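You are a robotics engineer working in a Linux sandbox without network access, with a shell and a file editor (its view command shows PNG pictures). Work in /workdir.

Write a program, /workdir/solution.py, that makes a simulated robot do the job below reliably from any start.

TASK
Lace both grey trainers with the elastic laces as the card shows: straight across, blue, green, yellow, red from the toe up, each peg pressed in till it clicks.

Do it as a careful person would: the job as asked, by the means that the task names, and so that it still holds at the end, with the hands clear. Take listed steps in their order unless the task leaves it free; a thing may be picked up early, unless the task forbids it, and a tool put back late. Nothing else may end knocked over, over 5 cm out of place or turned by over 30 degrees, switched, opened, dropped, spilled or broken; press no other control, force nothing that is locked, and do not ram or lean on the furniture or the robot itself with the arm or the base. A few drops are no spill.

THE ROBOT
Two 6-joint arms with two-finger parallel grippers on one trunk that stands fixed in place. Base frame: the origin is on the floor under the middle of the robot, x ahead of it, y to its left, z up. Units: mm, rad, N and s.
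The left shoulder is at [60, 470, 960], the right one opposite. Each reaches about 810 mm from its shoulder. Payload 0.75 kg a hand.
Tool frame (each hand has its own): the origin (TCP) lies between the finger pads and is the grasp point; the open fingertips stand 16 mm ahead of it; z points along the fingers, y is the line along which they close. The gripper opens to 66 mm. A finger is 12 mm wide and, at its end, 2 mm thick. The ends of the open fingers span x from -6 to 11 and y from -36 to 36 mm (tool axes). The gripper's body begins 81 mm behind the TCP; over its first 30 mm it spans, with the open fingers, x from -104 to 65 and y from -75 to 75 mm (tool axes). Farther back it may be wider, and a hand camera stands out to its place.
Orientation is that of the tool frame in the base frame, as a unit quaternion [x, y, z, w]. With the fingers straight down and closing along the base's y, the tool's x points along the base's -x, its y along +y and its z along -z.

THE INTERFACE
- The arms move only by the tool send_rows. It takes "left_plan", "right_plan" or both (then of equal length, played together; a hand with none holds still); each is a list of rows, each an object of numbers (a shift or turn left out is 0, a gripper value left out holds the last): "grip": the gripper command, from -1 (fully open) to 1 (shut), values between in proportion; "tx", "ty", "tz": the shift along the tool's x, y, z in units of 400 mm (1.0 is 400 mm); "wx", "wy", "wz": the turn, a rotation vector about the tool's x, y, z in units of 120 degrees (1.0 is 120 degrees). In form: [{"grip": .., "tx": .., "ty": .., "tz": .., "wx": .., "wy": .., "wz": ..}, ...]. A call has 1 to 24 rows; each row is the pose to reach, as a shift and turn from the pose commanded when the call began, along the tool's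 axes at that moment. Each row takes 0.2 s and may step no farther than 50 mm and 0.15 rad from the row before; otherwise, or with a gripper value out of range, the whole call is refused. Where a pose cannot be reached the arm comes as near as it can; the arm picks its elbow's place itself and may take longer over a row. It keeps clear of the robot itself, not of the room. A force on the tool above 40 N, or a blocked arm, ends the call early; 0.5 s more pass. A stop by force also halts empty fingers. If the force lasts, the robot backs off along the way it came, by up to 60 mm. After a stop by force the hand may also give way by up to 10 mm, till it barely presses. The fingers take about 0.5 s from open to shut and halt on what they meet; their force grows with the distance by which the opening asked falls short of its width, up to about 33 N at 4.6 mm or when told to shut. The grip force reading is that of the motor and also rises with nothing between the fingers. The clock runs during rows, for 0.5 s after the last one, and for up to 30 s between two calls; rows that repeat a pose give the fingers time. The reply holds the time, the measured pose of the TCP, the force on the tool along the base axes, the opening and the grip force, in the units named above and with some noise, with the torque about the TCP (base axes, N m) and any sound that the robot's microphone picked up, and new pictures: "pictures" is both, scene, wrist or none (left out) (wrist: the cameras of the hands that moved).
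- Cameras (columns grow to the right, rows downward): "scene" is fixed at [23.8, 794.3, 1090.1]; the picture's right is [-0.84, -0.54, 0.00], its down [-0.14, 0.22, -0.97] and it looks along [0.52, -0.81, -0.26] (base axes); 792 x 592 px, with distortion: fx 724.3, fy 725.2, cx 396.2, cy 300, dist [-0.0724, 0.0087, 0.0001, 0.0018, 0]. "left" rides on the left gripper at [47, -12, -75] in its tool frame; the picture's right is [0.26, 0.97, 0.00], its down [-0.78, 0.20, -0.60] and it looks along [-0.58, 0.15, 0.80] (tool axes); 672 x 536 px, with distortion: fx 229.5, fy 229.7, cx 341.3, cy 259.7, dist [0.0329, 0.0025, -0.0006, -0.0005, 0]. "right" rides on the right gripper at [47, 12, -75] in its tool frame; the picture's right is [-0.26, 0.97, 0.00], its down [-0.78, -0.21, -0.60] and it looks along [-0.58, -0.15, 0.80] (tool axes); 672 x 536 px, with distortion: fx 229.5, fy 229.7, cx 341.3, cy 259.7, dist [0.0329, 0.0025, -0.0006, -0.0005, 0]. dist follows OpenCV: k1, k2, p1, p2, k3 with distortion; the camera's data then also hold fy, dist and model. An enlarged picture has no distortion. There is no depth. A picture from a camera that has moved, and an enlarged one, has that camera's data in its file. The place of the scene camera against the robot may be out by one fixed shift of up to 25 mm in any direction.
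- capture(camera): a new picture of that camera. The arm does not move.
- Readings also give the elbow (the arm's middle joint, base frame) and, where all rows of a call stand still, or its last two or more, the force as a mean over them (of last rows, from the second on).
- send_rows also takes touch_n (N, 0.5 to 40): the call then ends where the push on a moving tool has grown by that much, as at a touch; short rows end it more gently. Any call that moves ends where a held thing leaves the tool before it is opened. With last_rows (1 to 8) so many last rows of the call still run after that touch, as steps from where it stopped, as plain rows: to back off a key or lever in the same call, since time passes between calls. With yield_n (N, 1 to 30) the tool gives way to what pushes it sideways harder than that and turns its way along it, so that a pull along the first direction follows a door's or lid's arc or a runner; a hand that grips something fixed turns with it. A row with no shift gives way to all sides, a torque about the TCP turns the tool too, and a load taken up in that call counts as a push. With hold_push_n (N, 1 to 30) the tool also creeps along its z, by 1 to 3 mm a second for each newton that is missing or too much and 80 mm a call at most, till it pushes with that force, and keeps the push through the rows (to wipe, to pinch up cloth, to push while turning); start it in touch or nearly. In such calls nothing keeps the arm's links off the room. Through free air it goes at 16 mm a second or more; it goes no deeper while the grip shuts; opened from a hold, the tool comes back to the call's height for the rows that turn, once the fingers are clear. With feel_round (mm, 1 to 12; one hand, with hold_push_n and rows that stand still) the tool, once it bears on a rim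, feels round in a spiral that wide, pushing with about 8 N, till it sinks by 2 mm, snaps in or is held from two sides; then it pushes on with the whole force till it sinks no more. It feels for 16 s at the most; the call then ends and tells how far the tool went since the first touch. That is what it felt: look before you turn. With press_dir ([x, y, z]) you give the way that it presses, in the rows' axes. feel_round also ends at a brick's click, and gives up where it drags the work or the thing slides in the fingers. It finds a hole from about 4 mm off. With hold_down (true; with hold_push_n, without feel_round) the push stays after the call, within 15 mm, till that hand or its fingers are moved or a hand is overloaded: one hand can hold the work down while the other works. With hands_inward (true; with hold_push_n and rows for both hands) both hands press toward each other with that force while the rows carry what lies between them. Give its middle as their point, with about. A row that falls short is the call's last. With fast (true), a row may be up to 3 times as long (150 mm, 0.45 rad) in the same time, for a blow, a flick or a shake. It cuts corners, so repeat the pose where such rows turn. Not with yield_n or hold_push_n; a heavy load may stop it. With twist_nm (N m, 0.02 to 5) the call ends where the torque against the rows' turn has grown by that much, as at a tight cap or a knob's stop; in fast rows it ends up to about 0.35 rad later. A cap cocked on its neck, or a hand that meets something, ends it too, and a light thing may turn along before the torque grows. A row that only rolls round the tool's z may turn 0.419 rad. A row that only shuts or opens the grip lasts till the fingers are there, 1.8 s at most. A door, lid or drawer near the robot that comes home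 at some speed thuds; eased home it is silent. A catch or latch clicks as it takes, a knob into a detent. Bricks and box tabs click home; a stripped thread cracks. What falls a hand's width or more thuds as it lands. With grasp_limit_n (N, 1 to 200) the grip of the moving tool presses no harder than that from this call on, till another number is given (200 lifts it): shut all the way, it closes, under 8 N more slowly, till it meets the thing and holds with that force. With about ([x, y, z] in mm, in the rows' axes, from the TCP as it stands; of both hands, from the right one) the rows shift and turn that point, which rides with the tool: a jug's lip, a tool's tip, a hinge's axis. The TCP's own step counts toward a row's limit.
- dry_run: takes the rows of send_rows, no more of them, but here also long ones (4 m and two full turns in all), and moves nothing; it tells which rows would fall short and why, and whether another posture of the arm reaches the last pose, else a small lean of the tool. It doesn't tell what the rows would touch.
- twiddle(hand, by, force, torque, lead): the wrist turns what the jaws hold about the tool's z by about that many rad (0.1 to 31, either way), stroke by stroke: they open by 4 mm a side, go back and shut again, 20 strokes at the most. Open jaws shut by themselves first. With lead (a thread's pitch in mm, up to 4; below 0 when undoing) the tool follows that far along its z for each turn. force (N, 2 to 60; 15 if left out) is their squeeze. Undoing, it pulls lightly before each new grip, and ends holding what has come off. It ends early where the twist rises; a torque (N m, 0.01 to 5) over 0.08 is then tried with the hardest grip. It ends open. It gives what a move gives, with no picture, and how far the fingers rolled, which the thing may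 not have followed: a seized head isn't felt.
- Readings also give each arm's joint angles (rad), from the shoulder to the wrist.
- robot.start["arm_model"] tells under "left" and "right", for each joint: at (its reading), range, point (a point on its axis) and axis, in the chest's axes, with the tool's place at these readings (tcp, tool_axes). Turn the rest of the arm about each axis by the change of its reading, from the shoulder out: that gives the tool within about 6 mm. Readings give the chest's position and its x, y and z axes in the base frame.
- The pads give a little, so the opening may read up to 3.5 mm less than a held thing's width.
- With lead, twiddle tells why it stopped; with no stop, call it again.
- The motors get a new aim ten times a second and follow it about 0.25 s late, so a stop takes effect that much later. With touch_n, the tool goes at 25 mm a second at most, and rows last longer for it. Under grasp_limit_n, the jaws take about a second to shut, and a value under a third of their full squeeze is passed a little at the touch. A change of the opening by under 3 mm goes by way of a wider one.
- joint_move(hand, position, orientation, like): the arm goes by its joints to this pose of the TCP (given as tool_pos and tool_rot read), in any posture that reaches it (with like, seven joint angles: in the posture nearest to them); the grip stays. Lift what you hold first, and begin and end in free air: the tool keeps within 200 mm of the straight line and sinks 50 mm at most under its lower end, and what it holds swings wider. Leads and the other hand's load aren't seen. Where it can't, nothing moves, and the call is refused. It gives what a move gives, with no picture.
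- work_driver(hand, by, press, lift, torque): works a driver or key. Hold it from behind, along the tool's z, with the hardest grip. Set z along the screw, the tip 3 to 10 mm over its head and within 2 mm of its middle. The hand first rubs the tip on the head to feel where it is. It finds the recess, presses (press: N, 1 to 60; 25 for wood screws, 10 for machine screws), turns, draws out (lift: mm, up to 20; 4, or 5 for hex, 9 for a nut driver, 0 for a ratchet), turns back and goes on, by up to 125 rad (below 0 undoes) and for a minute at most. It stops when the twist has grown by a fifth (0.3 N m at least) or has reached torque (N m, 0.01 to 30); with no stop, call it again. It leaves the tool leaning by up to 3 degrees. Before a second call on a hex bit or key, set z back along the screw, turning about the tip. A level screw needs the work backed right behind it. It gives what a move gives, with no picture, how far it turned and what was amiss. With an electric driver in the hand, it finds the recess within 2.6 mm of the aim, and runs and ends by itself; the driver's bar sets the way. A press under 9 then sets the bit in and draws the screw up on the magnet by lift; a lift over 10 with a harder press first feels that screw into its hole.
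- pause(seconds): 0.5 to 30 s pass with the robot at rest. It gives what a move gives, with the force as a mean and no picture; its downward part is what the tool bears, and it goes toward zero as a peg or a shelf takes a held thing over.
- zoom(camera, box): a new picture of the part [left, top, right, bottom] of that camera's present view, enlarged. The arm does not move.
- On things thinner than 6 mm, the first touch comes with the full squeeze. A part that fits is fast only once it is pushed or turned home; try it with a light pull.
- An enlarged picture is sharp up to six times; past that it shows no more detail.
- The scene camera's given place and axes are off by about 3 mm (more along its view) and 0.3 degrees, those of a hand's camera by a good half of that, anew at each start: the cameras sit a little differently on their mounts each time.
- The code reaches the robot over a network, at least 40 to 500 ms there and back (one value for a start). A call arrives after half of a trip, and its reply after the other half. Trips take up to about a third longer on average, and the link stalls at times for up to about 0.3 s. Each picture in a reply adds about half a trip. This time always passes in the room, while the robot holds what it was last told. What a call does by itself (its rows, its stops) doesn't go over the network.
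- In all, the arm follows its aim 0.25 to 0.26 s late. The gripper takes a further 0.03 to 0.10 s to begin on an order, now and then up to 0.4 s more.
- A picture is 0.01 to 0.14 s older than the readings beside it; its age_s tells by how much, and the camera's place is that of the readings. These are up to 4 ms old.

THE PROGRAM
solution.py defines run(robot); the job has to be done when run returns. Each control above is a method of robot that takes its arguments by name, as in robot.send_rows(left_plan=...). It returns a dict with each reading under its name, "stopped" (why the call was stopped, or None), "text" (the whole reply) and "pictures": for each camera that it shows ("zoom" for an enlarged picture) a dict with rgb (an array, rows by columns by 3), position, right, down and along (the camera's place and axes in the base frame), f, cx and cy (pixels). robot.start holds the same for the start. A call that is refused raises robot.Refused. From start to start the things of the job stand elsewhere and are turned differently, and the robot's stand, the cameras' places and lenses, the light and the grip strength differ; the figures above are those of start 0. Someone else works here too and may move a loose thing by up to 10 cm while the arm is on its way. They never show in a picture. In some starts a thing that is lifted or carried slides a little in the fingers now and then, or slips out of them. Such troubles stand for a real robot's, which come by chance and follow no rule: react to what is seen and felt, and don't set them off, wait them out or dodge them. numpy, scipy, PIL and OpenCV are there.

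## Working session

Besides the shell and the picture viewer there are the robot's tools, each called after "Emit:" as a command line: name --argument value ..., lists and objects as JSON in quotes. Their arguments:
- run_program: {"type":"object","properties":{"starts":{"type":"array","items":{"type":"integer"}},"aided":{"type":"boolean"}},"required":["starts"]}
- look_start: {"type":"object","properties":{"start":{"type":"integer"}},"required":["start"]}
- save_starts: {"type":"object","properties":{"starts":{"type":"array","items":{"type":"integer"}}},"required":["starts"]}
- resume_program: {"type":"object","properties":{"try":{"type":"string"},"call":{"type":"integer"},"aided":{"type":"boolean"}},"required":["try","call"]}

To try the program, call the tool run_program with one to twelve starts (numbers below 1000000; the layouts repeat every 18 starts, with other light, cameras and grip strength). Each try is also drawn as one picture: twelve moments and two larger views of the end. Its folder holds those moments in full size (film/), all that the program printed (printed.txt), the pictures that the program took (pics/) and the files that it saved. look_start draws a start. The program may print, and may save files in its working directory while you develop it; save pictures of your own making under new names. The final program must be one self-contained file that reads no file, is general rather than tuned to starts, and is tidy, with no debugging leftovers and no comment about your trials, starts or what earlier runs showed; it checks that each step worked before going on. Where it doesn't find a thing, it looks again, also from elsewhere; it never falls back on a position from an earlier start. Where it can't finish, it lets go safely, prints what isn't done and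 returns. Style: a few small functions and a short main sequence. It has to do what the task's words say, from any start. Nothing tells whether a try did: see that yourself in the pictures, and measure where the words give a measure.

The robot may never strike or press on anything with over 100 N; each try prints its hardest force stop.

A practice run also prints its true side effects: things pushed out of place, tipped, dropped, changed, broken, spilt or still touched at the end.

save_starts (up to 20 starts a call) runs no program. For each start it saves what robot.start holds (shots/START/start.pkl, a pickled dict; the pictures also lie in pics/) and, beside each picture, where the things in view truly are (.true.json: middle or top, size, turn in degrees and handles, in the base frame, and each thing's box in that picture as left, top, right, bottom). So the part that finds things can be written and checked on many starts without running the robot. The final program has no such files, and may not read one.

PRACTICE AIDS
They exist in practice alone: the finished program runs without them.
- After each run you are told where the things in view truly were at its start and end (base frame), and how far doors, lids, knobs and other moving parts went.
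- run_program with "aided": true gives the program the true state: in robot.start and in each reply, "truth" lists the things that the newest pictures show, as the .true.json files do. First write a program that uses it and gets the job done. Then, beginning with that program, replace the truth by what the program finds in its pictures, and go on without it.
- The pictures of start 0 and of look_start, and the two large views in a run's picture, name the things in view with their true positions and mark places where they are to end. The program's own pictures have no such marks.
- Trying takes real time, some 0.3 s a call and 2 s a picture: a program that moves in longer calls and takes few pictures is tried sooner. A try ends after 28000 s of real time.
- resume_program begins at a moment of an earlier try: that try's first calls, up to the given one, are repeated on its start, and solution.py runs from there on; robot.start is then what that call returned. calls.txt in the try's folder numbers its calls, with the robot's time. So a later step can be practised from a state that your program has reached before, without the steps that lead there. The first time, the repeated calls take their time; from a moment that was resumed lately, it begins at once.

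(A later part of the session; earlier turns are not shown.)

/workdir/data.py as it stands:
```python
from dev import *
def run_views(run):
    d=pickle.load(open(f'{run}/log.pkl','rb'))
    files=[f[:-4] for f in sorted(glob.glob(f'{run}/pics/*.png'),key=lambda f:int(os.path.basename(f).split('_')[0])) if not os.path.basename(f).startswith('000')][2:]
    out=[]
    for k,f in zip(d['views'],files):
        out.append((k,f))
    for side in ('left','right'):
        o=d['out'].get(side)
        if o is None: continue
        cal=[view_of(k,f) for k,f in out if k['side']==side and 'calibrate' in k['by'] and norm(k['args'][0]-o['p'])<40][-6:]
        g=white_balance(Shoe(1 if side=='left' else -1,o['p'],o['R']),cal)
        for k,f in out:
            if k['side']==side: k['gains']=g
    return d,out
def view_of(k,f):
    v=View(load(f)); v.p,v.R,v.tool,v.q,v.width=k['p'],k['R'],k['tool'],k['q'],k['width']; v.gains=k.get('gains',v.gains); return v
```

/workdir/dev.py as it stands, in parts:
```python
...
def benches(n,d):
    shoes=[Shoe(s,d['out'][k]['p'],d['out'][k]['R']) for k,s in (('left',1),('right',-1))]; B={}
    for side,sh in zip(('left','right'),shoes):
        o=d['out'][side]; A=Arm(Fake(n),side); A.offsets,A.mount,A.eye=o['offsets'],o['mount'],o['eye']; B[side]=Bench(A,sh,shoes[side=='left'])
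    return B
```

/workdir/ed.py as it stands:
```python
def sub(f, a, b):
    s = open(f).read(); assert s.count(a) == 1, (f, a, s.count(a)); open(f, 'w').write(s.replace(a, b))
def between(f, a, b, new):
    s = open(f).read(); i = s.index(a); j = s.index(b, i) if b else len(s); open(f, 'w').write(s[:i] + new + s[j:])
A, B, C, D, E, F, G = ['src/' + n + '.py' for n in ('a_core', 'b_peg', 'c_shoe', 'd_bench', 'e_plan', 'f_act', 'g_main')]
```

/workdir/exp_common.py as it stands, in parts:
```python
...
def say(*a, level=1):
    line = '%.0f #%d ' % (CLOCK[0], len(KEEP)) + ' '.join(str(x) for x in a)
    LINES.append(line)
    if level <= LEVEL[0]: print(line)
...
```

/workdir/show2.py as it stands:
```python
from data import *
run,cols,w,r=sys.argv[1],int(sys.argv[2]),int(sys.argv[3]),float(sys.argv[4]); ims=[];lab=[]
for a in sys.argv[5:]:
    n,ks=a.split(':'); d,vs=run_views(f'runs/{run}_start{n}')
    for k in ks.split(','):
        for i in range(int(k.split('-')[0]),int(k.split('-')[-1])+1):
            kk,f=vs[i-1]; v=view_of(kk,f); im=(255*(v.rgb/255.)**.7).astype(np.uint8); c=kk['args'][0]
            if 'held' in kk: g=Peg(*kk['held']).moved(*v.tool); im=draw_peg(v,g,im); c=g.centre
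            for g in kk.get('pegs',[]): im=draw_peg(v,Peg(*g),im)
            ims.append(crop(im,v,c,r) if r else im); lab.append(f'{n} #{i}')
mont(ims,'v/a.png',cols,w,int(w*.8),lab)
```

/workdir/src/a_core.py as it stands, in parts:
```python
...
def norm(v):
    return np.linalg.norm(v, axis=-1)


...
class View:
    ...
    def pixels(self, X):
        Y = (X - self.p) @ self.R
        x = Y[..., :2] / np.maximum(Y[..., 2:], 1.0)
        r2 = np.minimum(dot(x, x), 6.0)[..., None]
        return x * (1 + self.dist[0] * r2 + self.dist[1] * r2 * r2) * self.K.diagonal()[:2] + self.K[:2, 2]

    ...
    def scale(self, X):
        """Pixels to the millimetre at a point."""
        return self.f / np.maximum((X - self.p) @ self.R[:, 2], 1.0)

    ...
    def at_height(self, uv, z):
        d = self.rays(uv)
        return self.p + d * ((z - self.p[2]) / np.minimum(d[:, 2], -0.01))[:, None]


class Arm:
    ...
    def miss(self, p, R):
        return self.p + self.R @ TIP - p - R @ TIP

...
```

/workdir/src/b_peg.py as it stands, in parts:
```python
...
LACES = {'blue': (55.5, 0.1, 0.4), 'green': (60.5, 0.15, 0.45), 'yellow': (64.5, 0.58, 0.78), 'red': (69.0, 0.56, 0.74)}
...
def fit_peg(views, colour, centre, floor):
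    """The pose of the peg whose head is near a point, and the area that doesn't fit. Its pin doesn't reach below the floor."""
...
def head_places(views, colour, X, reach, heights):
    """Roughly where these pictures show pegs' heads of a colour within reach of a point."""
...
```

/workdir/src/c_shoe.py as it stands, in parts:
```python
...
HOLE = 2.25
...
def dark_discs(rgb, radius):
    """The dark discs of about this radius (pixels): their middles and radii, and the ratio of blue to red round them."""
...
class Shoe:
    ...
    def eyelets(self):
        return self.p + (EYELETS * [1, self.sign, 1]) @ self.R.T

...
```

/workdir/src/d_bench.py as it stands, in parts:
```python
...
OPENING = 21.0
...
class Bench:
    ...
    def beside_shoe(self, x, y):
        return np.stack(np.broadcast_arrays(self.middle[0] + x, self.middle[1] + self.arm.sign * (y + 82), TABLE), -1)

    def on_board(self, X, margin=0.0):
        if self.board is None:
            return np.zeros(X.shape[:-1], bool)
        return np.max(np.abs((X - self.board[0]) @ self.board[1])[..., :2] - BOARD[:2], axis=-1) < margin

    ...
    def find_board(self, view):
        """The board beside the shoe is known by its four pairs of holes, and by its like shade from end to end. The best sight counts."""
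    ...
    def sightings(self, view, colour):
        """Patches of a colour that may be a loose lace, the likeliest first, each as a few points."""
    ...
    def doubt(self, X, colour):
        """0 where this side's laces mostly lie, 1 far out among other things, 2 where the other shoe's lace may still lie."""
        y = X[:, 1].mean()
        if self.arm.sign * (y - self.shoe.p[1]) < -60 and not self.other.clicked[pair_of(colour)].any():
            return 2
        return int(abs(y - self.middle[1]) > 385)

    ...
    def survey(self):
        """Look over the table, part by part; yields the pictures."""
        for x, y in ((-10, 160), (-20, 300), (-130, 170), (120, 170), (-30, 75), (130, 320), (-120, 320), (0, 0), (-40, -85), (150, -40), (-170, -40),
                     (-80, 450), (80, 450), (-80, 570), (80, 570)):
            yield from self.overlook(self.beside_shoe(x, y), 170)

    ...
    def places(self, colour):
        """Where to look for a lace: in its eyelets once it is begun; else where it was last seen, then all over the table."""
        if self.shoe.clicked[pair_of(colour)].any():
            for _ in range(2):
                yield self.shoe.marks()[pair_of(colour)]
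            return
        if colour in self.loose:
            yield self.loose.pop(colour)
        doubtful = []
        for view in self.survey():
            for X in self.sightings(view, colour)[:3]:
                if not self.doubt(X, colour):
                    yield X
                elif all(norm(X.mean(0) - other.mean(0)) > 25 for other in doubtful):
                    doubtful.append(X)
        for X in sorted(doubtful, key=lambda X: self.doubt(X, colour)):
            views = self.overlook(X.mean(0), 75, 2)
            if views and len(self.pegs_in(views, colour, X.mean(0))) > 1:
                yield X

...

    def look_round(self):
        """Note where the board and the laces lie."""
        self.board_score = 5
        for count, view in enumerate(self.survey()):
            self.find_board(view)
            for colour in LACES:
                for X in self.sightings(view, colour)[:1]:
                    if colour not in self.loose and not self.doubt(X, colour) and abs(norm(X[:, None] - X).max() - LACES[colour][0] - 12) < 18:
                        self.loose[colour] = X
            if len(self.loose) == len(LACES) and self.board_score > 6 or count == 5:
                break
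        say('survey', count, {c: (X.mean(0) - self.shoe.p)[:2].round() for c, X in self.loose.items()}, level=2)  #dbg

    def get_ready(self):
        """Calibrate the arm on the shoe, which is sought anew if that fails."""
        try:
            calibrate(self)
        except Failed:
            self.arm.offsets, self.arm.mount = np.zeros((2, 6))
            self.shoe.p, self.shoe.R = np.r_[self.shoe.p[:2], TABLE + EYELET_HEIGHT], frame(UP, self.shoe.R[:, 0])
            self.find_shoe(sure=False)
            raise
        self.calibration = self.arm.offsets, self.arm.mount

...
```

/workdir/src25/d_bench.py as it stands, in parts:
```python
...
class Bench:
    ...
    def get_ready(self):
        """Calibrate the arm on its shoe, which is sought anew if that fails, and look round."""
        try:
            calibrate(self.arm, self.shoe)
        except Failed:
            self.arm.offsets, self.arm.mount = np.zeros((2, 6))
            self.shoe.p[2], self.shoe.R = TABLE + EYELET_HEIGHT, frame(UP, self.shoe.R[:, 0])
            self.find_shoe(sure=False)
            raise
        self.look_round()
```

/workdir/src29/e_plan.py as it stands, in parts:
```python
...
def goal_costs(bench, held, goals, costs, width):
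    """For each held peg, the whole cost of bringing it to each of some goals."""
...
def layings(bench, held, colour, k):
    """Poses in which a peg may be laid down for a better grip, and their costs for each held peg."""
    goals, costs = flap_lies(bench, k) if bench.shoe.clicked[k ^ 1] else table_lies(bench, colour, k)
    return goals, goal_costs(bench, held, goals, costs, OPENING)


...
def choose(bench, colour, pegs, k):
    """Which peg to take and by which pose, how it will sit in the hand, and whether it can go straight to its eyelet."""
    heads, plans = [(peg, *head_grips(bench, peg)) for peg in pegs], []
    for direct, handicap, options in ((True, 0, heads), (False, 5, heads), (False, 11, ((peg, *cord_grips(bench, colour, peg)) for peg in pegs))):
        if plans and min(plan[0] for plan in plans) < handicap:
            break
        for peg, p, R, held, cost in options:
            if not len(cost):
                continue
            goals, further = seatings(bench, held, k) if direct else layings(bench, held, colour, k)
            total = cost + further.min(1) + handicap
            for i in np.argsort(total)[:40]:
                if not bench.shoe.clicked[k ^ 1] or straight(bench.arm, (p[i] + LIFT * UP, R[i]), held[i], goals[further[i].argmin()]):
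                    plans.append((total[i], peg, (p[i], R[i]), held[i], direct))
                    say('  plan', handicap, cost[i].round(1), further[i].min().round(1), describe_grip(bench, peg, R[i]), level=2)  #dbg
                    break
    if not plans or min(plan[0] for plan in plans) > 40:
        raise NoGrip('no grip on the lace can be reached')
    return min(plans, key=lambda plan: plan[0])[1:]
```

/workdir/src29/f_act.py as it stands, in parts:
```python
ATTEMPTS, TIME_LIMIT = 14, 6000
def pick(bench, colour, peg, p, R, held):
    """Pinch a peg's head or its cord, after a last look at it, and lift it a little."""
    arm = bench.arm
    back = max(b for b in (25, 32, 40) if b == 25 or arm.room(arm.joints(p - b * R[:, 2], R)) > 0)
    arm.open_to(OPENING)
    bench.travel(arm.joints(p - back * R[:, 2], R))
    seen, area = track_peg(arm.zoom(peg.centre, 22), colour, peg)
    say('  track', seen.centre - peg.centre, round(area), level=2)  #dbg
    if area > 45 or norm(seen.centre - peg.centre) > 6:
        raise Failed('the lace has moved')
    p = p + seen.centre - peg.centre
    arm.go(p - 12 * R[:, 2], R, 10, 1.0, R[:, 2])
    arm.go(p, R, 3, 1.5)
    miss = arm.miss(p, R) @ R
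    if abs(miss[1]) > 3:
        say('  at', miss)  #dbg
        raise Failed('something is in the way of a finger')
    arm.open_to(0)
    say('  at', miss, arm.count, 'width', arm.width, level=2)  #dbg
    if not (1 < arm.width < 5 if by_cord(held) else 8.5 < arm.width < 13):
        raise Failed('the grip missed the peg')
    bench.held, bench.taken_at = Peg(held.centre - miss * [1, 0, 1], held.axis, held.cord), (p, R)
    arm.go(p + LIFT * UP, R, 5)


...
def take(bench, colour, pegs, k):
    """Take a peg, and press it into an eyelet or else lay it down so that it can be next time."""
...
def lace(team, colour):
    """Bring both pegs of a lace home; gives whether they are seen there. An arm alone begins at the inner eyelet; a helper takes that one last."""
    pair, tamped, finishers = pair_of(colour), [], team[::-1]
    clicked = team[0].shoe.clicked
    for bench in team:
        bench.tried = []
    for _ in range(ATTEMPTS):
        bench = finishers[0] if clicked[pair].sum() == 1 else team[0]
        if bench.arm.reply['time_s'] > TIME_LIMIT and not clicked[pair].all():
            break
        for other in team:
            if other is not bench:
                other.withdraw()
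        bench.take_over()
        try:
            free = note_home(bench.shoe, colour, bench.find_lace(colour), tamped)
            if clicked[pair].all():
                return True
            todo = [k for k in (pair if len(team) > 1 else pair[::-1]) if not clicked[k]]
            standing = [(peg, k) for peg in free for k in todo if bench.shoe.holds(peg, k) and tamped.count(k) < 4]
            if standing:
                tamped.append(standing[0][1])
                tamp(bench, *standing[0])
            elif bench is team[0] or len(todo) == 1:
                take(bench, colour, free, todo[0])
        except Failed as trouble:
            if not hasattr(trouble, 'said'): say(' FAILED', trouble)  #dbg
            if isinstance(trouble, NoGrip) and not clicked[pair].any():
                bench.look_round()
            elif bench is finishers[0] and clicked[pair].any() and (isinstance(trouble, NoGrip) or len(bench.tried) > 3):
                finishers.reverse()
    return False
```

View /workdir/v/a.png

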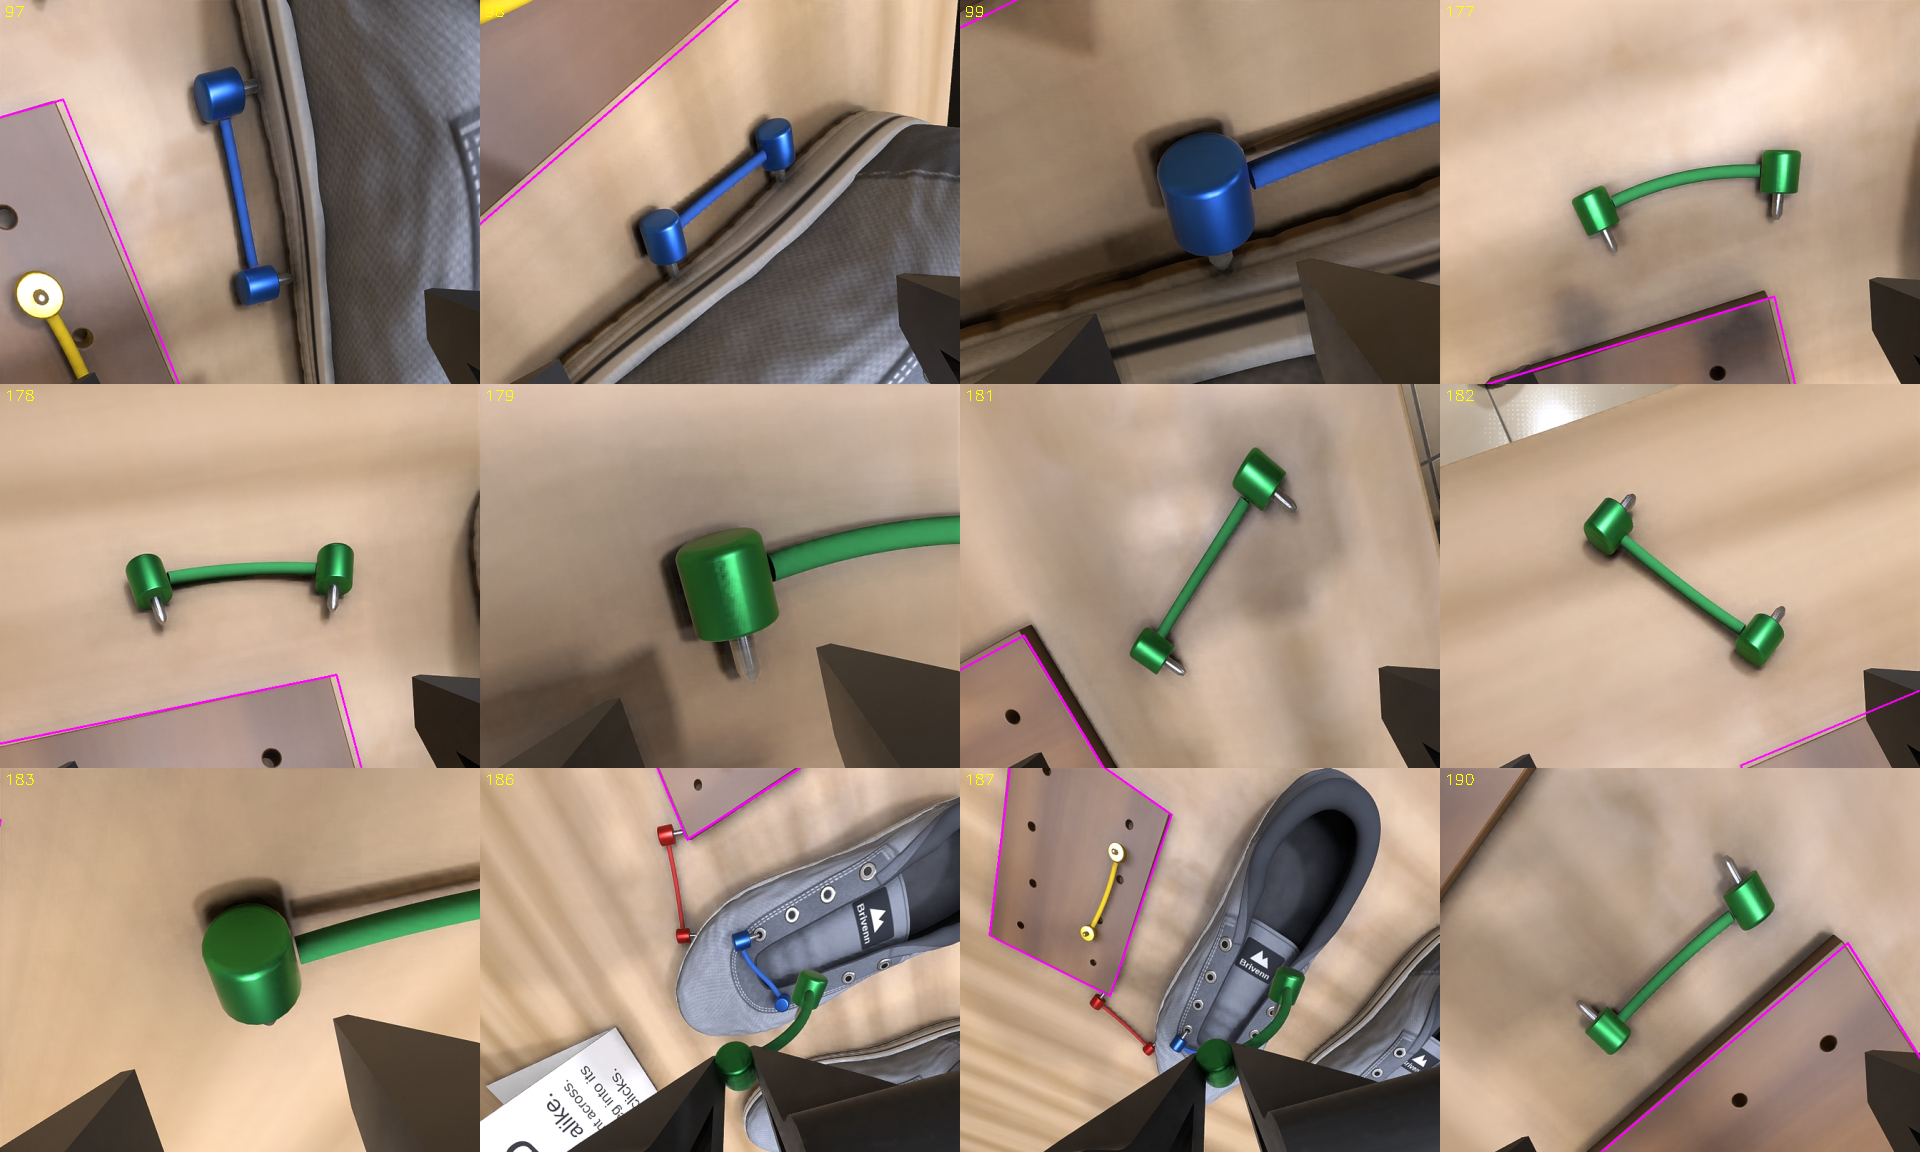

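```bash
cd /workdir && cat > p3.py <<'E'
from ed import *
between(D, "    def look_round(self):", "    def get_ready", '''    def look_round(self, wanted=()):
        """Note where the board and the laces lie now; look on till the board and the wanted laces have been seen."""
        self.board_score, seen = 5, {}
        for count, view in enumerate(self.survey()):
            self.find_board(view)
            for colour in LACES:
                for X in self.sightings(view, colour)[:1]:
                    if not self.doubt(X, colour) and abs(norm(X[:, None] - X).max() - LACES[colour][0] - 12) < 18:
                        seen.setdefault(colour, X)
            if set(wanted) <= set(seen) and self.board_score > 6 or count == 5:
                break
        self.loose.update(seen)
        say('survey', count, {c: (X.mean(0) - self.shoe.p)[:2].round() for c, X in seen.items()}, level=2)  #dbg

''')
sub(D, "        if colour in self.loose:\n", "        self.look_round()\n        if colour in self.loose:\n")
sub(G, "bench.look_round()", "bench.look_round(LACES)")
sub(F, """            if isinstance(trouble, NoGrip) and not clicked[pair].any():
                bench.look_round()
            elif bench is""", "            if bench is")
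sub(F, "    for _ in range(ATTEMPTS):", "    for attempt in range(ATTEMPTS):")
sub(F, "take(bench, colour, free, todo[0])", "take(bench, colour, free, todo[attempt // 6 % len(todo)])")
sub(F, "    if abs(miss[1]) > 3:", "    if abs(miss[1]) > 3 or norm(miss) > 6:")
sub(E, "total = cost + further.min(1) + handicap", "total = 2 * cost + further.min(1) + handicap")
sub(E, "min(plan[0] for plan in plans) > 40", "min(plan[0] for plan in plans) > 50")
sub(E, "    return goals, goal_costs(bench, held, goals, costs, OPENING)", "    return goals, goal_costs(bench, held, goals, costs + np.random.uniform(0, len(bench.tried), len(costs)), OPENING)")
sub(E, '"""Poses in which a peg may be laid down for a better grip, and their costs for each held peg."""', '"""Poses in which a peg may be laid down for a better grip, and their costs for each held peg; these vary more with each grip."""')
E
python3 p3.py; awk '$1>=440 && $1<=790' runs/029_start24/log.txt | grep -v plan | cut -c1-200;  awk '$1>=1514 && $1<=1810' runs/029_start24/log.txt | cut -c1-160
```

```text
448 #76  see blue ['(5 236 -72|-1.0 0.2 -0.0|0.2 1.0 -0.1)', '(19 290 -72|-0.9 0.4 -0.0|-0.4 -0.9 -0.0)'] 2
448 #76  take 1 False roll -90 slant 85 flip 1 lean 7 right
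452 #77   track [ 0.2  0.3 -0.2] 20
458 #77   at [-0.8 -0.2 -0.6] 1 width 10.7
459 #78   held [ 3.6  0.  14.3] was [ 5.2 14.4] [-64. -85.  10.] 3 10.7 
459 #78  lay (29 164 -59|0.5 -0.9 -0.0|-0.9 -0.5 0.0)
462 #78 STOP ['stopped in row 1 (right hand): the held thing left the tool; the commanded pose is now the measured one'] [0.3 0.6 1.3 0.1 1.3 0.1]
471 #80  see blue ['(8 280 -71|-1.0 0.0 -0.1|-0.0 -1.0 -0.0)', '(9 225 -70|-1.0 -0.0 -0.1|0.0 1.0 -0.3)'] 2
471 #80  take 1 False roll 90 slant 95 flip 0 lean 13 right
476 #81   track [-0.6 -0.8 -0.2] 20
480 #81   at [ 0.3 -0.4  0.4] 0 width 10.5
482 #82   held [ 0.1  0.  12.3] was [ 2.5 13.3] [118.  95.  11.] 0 10.5 
482 #82  lay (-23 193 -59|-0.5 -0.9 0.0|0.9 -0.5 -0.0)
508 #84  see blue ['(30 169 -60|-0.5 -0.8 -0.0|-0.8 0.5 -0.0)', '(-17 196 -58|0.5 0.9 0.1|0.9 -0.5 -0.1)'] 4
508 #84  take 1 True roll -70 slant 55 flip 0 lean 43 right
516 #85   track [-1.5 -0.  -1.4] 40
522 #85   at [-0.7 -0.1 -0.3] 2 width 10.8
530 #86   shoe [[0, 1, 2, 3, 4, 5, 6]] [0.3 0.4] -0.0 [0.  0.  0.  0.1 0.1 0.1 0.1]
530 #86   shoe [[0, 1, 2, 3, 4, 5, 6]] [-0.  0.] -0.0 [0.  0.  0.  0.1 0.1 0.1 0.1]
530 #87   held [ 0.8 -0.  13. ] was [ 3.6 14.5] [35. 55. 10.] 4 10.8 
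548 #88   held [ 1.7 -0.1 13.1] was [ 0.8 13. ] [60. 35. 12.] 4 10.8 
548 #88   shoe [[3]] [ 0.1 -0.2] -0.0 [0.]
548 #88   seat 1 [19.  0.] 0.3
562 #88   press 16 [[0.1 0.4 10.0] 2 [1.8 -2.9 0.7] [-0.4 0.1 3.1] [-0.2 -0.7 -2.1] [1.0 -0.1 -2.4] [0.5 -0.7 -2.4] [0.9 -0.7 -3.1] [1.4 -0.3 -4.0] [0.6 -1.1 -4.1]] [ 4.  9. 17.] False
562 #89   held [ 3.7  0.  14. ] was [ 1.7 13.1] [54. 60.  6.] 6 10.8 
562 #89   stall [ 0.2 -1.3 -1.1]
562 #89  FAILED the peg stands in the eyelet without a click
571 #91   shoe [[0, 1, 2, 3, 4, 5], [0, 1, 2, 3, 5, 7]] [-1.  -0.7] 0.0 [0.2 0.2 0.3 0.2 0.4 0.3 0.3 0.3 0.4 0.2 0.2 0.2]
571 #91  see blue ['(70 24 -12|0.3 -0.1 0.9|-0.4 -0.9 0.1)', '(48 -26 -5|-0.5 0.0 -0.9|0.4 0.9 -0.2)'] 2
571 #91  take 1 True roll -60 slant 55 flip 0 lean 25 right
576 #92   track [ 0.1 -0.  -0. ] 22
583 #92   at [-1.3  0.3  0.9] 2 width 10.6
593 #94   shoe [[0, 1, 2, 3, 4, 5, 6]] [ 0.4 -0. ] -0.1 [0.1 0.1 0.  0.  0.1 0.  0. ]
598 #96   shoe [[0, 1, 2, 3, 4, 5, 7], [0, 1, 2, 3, 5, 7]] [-0.3  0.1] 0.0 [0.3 0.1 0.3 0.1 0.3 0.1 0.1 0.4 0.2 0.5 0.2 0.2 0.2]
598 #97   held [ 2.6  0.  12.6] was [ 4.2 13.3] [98. 55. 21.] 5 10.5 
598 #97   no goal 142.8 16 [ 1.   0.9  0.7 -0.5  1.4 -0.5]
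598 #97  FAILED the peg sits too badly in the hand
598 #97  lay (-11 174 -59|0.9 0.5 -0.0|0.5 -0.9 -0.0)
625 #99  see blue ['(-6 172 -59|-1.0 0.1 0.1|-0.1 -1.0 0.1)', '(-9 120 -59|-1.0 0.1 0.1|0.1 1.0 0.0)'] 3
625 #99  take 1 True roll -90 slant 75 flip 0 lean 18 right
631 #100   track [ 0.8  0.5 -0.6] 22
635 #100   at [0.7 0.3 0.9] 0 width 10.7
654 #106  FAILED the shoe was not found
654 #106  lay (30 164 -59|0.5 -0.9 -0.0|-0.9 -0.5 0.0)
674 #108  see blue ['(32 163 -59|0.4 -0.9 0.1|-0.9 -0.4 0.0)', '(-15 133 -58|-0.1 0.3 0.9|0.7 0.7 -0.1)'] 4
674 #108  take 1 True roll -80 slant 55 flip 0 lean 41 right
678 #109   track [ 0.1 -0.1 -0.4] 15
684 #109   at [ 0.4 -1.1 -1. ] 1 width 10.7
702 #115  FAILED the shoe was not found
702 #115  lay (30 164 -59|0.5 -0.9 -0.0|-0.9 -0.5 0.0)
723 #117  see blue ['(-14 130 -59|0.6 -0.7 0.3|0.8 0.6 -0.0)', '(31 162 -57|-0.3 0.1 1.0|-0.9 -0.5 -0.2)'] 4
723 #117  take 1 False roll 70 slant 95 flip 0 lean 22 right
727 #118   track [-0.1 -0.1 -0.4] 48
727 #118  FAILED the lace has moved
736 #120  see blue ['(-14 131 -59|0.5 -0.9 -0.0|0.9 0.5 0.1)', '(31 163 -60|0.6 -0.8 0.0|-0.8 -0.6 0.1)'] 3
736 #120  take 1 True roll -90 slant 55 flip 0 lean 36 right
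742 #121   track [-0.1  0.1 -0.3] 15
747 #121   at [ 0.5 -0.2  0.4] 2 width 10.4
757 #123   shoe [[0, 1, 2, 3, 4, 5, 6]] [ 0.2 -0.2] 0.0 [0.1 0.1 0.  0.1 0.1 0.  0. ]
763 #125   shoe [[0, 1, 2, 3, 4, 5, 7], [0, 1, 2, 3, 4, 5, 7]] [-0.1  0.4] 0.1 [0.5 0.3 0.6 0.3 0.6 0.4 0.5 0.6 0.4 0.7 0.4 0.8 0.4 0.4]
763 #126   held [ 1.8  0.  14. ] was [ 2.5 13.9] [49. 55.  3.] 1 10.4 
780 #127   held [ 1.6  0.1 14.3] was [ 1.8 14. ] [50. 49.  0.] 1 10.4 
780 #127   shoe [[1]] [-0.1 -0.2] -0.0 [0.]
780 #127   seat 1 [19.  0.] 0.3
787 #127   press 8 [[-0.2 0.5 10.8] 0 [-0.3 0.2 8.6] [0.1 -0.2 6.8] [0.8 -0.0 5.2] [0.7 -0.1 4.6] [0.3 -0.2 0.8]] [ 5. 10. 12.] True
1514 #214   shoe [[1, 2, 3, 4, 5, 6, 7], [1, 2, 3]] [0.2 1. ] 0.3 [0.2 0.1 0.3 0.8 0.6 0.2 0.1 0.4 0.3 0.7]
1514 #214  see yellow ['(-11 -30 9|-0.2 0.1 -1.0|0.6 0.8 -0.0)', '(-10 29 10|-0.3 -0.2 -1.0|-0.0 -1.0 0.2)'] 2
1514 #214   seated 4 True [ 0.7  0.4 -0.7] 2.0
1514 #214   seated 5 True [ 0.3  0.4 -0.2] 9.0
1514 #214 LACE right yellow 1
1574 #231  see red ['(16 489 -47|-0.0 0.6 -0.8|-0.2 0.8 0.6)'] 3
1584 #233  see red [] 0
1584 #233  FAILED the lace was not found
1640 #250  see red ['(16 489 -48|-0.1 0.5 -0.8|-0.2 0.8 0.5)'] 2
1646 #252  see red [] 0
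1646 #252  FAILED the lace was not found
1704 #269  see red ['(16 489 -47|-0.1 0.5 -0.8|-0.2 0.8 0.5)'] 1
1713 #271  see red [] 0
1713 #271  FAILED the lace was not found
1775 #288  see red ['(16 489 -48|-0.1 0.5 -0.8|-0.2 0.8 0.5)', '(6 537 -66|-0.1 0.4 -0.9|0.4 -0.8 -0.4)'] 2
1781 #290  see red ['(16 489 -47|-0.1 0.5 -0.8|-0.2 0.8 0.5)'] 3
1786 #292  see red ['(16 489 -48|-0.1 0.5 -0.9|-0.2 0.9 0.5)', '(5 537 -65|-0.1 0.4 -0.9|0.2 -0.9 -0.5)'] 2
1786 #292   plan 0 0.5 1.0 roll 160 slant 45 flip 0 lean 19
1786 #292   plan 0 0.0 1000.0 roll 30 slant 5 flip 1 lean 23
1786 #292  take 7 True roll 160 slant 45 flip 0 lean 19 left
1791 #293   track [ 0.  -0.1  0. ] 11
1801 #293   at [-1.  -0.5 -0.2] 5 width 10.5
1810 #294   shoe [[0, 1, 2, 3, 4, 5, 6]] [ 0.1 -0. ] 0.0 [1.  0.7 1.  0.7 0.6 0.8 0. ]
1810 #294   shoe [[0, 1, 2, 3, 4, 5, 6]] [0.  0.1] 0.0 [0.2 0.3 0.2 0.2 0.2 0.3 0. ]
1810 #295   held [ 0.4 -0.1 13.6] was [ 4.1 14.6] [53. 45.  8.] 2 10.5 
```

```bash
cd /workdir && python3 show2.py 029 5 384 0 24:101-106,110,111,230-233,287,288,291
```

```text
(no output)
```

View /workdir/v/a.png

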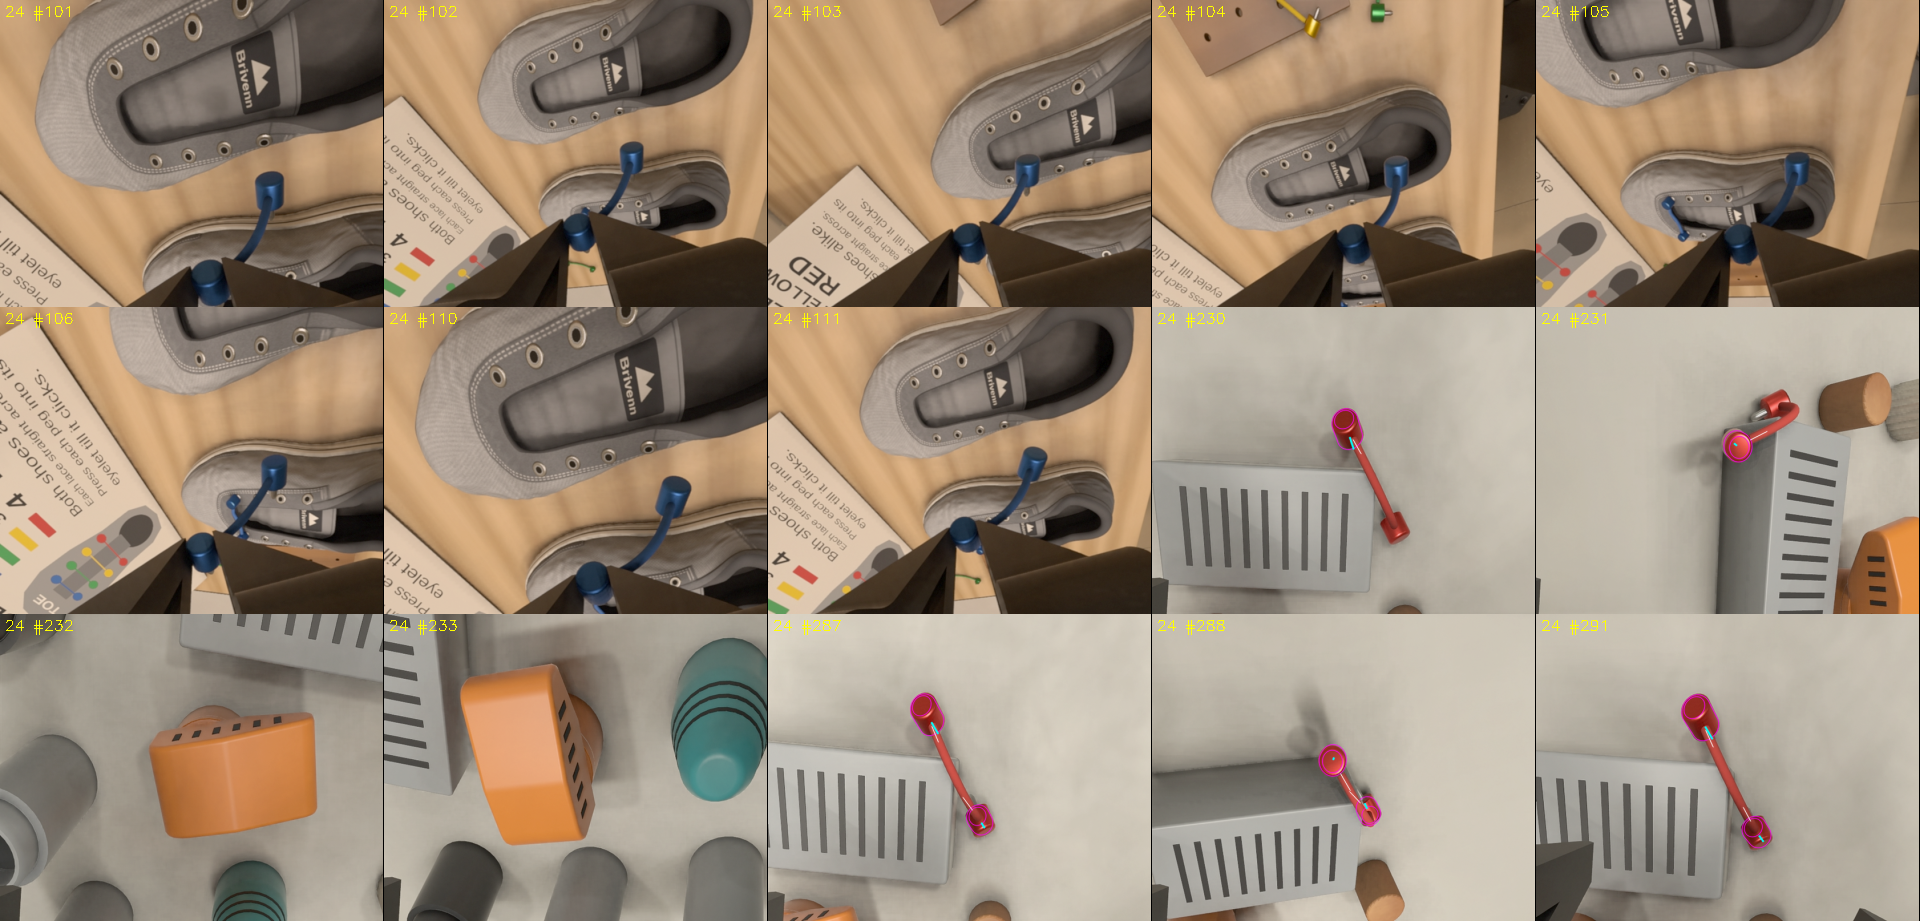

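```bash
cd /workdir && cat > t70.py <<'E'
from data import *
d,vs=run_views('runs/029_start24'); B=benches(24,d)['right']
for i in (101,102,110,111):
    v=view_of(*vs[i-1]); D=dark_discs(v.rgb,HOLE*v.scale(B.shoe.p)); m=v.pixels(B.shoe.eyelets())
    print(i,[round(D[norm(D[:,:2]-u).argmin(),3],2) if norm(D[:,:2]-u).min()<15 else None for u in m],v.gains)
# ratios of shoe / board holes in the first pictures of each start
for run,n in [('029',n) for n in (18,21,23,24,26,27,28,30,32,33,34,35)]+[('028',4)]:
    d,vs=run_views(f'runs/{run}_start{n}'); Bs=benches(n,d); out=[]
    for side in ('left','right'):
        B=Bs[side]; k,f=[x for x in vs if x[0]['side']==side and 'calibrate' in x[0]['by']][0]; v=view_of(k,f)
        D=dark_discs(v.rgb,HOLE*v.scale(B.shoe.p)); s=np.sort(D[:,3])
        k,f=[x for x in vs if x[0]['side']==side and 'overlook' in x[0]['by']][0]; v=view_of(k,f); B.board_score=5; B.find_board(v)
        D=dark_discs(v.rgb,HOLE*v.scale(B.beside_shoe(0,160))); b=np.sort(D[B.on_board(v.at_height(D[:,:2],752)),3])
        out.append('%s cast %.2f shoe %.2f %.2f board %.2f %.2f'%(side[0],v.gains[0]/v.gains[2],s[0],np.median(s),np.median(b),b.max() if len(b) else 0))
    print(n,' | '.join(out))
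E
python3 t70.py; cat > t71.py <<'E'
from data import *
import re
for run in sorted(glob.glob('runs/029_start*')):
    d,vs=run_views(run); n=int(run.split('start')[1]); Bs=benches(n,d); c=0
    for l in open(run+'/log.txt'):
        w=l.split()
        if len(w)>3 and w[2]=='see':
            i=int(w[1][1:]); k=vs[i-1][0]
            if 'overlook' in k['by'] and c<8:
                c+=1; V=[view_of(*vs[j]) for j in (i-2,i-1)]; X=k['args'][0]; B=Bs[k['side']]
                P=head_places(V,w[3],X,64,(740,800)); P=[fit_peg(V,w[3],p,740)[0].centre for p in P]
                print(n,i,w[3],(X-B.shoe.p).round(),[round(fit_peg(V,w[3],p,740)[1]) for p in P])
E
python3 t71.py
```

```text
101 [np.float64(0.79), np.float64(0.78), np.float64(0.79), np.float64(0.8), np.float64(0.79), np.float64(0.79), None, np.float64(0.65)] [0.89 1.   1.09]
102 [np.float64(0.71), np.float64(0.7), np.float64(0.8), np.float64(0.71), np.float64(0.8), np.float64(0.69), np.float64(0.78), np.float64(0.67)] [0.89 1.   1.09]
110 [np.float64(0.8), np.float64(0.79), np.float64(0.8), np.float64(0.8), np.float64(0.79), np.float64(0.79), None, np.float64(0.65)] [0.89 1.   1.09]
111 [np.float64(0.78), np.float64(0.71), np.float64(0.81), np.float64(0.7), np.float64(0.8), np.float64(0.69), np.float64(0.77), np.float64(0.64)] [0.89 1.   1.09]
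18 l cast 1.01 shoe 0.83 0.98 board 0.68 0.71 | r cast 0.92 shoe 0.54 0.91 board 0.60 0.64
21 l cast 0.95 shoe 0.63 0.90 board 0.62 0.68 | r cast 0.94 shoe 0.56 0.92 board 0.59 0.66
23 l cast 0.89 shoe 0.57 0.84 board 0.57 0.63 | r cast 0.90 shoe 0.53 0.88 board 0.51 0.60
24 l cast 0.96 shoe 0.54 0.93 board 0.63 0.68 | r cast 0.82 shoe 0.54 0.78 board 0.51 0.53
26 l cast 0.96 shoe 0.71 0.94 board 0.64 0.69 | r cast 0.87 shoe 0.51 0.85 board 0.56 0.62
27 l cast 1.05 shoe 0.66 1.02 board 0.69 0.75 | r cast 1.08 shoe 0.62 1.06 board 0.69 0.73
28 l cast 1.11 shoe 0.86 1.08 board 0.74 0.81 | r cast 1.06 shoe 0.78 1.04 board 0.64 0.75
30 l cast 0.99 shoe 0.66 0.94 board 0.67 0.68 | r cast 1.01 shoe 0.59 0.99 board nan 0.00
32 l cast 0.93 shoe 0.68 0.87 board 0.61 0.65 | r cast 0.94 shoe 0.60 0.91 board 0.61 0.64
33 l cast 0.95 shoe 0.75 0.90 board 0.59 0.65 | r cast 0.91 shoe 0.72 0.89 board 0.57 0.76
34 l cast 1.18 shoe 0.68 1.16 board 0.77 0.85 | r cast 1.23 shoe 0.71 1.21 board 0.83 0.86
35 l cast 0.88 shoe 0.66 0.83 board 0.57 0.63 | r cast 0.99 shoe 0.63 0.97 board 0.62 0.68
4 l cast 0.95 shoe 0.66 0.92 board 0.59 0.66 | r cast 0.87 shoe 0.50 0.84 board 0.54 0.62
21 171 red [-68. 377. -73.] [9, 13]
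24 231 red [  3. 503. -73.] [12, 66, 12]
24 233 red [108. 581. -72.] []
24 250 red [  3. 503. -73.] [11, 41]
24 252 red [110. 576. -72.] [167, 168, 168]
24 269 red [ -2. 514. -73.] [8]
24 271 red [111. 592. -72.] [130, 135, 149]
24 288 red [ -9. 514. -73.] [13, 28]
35 157 red [-100. -331.  -67.] [262, 250, 224]
35 159 red [-103. -423.  -65.] [217, 188, 215]
35 176 red [ -99. -330.  -67.] [144, 230, 191]
35 178 red [-103. -421.  -65.] [233, 252, 258]
35 195 red [-100. -331.  -67.] [155, 181, 169]
35 197 red [-104. -422.  -66.] [190, 176, 184]
35 214 red [-100. -330.  -67.] [257, 272, 268]
35 216 red [-104. -421.  -66.] [229, 240, 192]
numpy/_core/fromnumeric.py:3860: RuntimeWarning: Mean of empty slice.
  return _methods._mean(a, axis=axis, dtype=dtype,
numpy/_core/_methods.py:144: RuntimeWarning: invalid value encountered in scalar divide
  ret = ret.dtype.type(ret / rcount)
```

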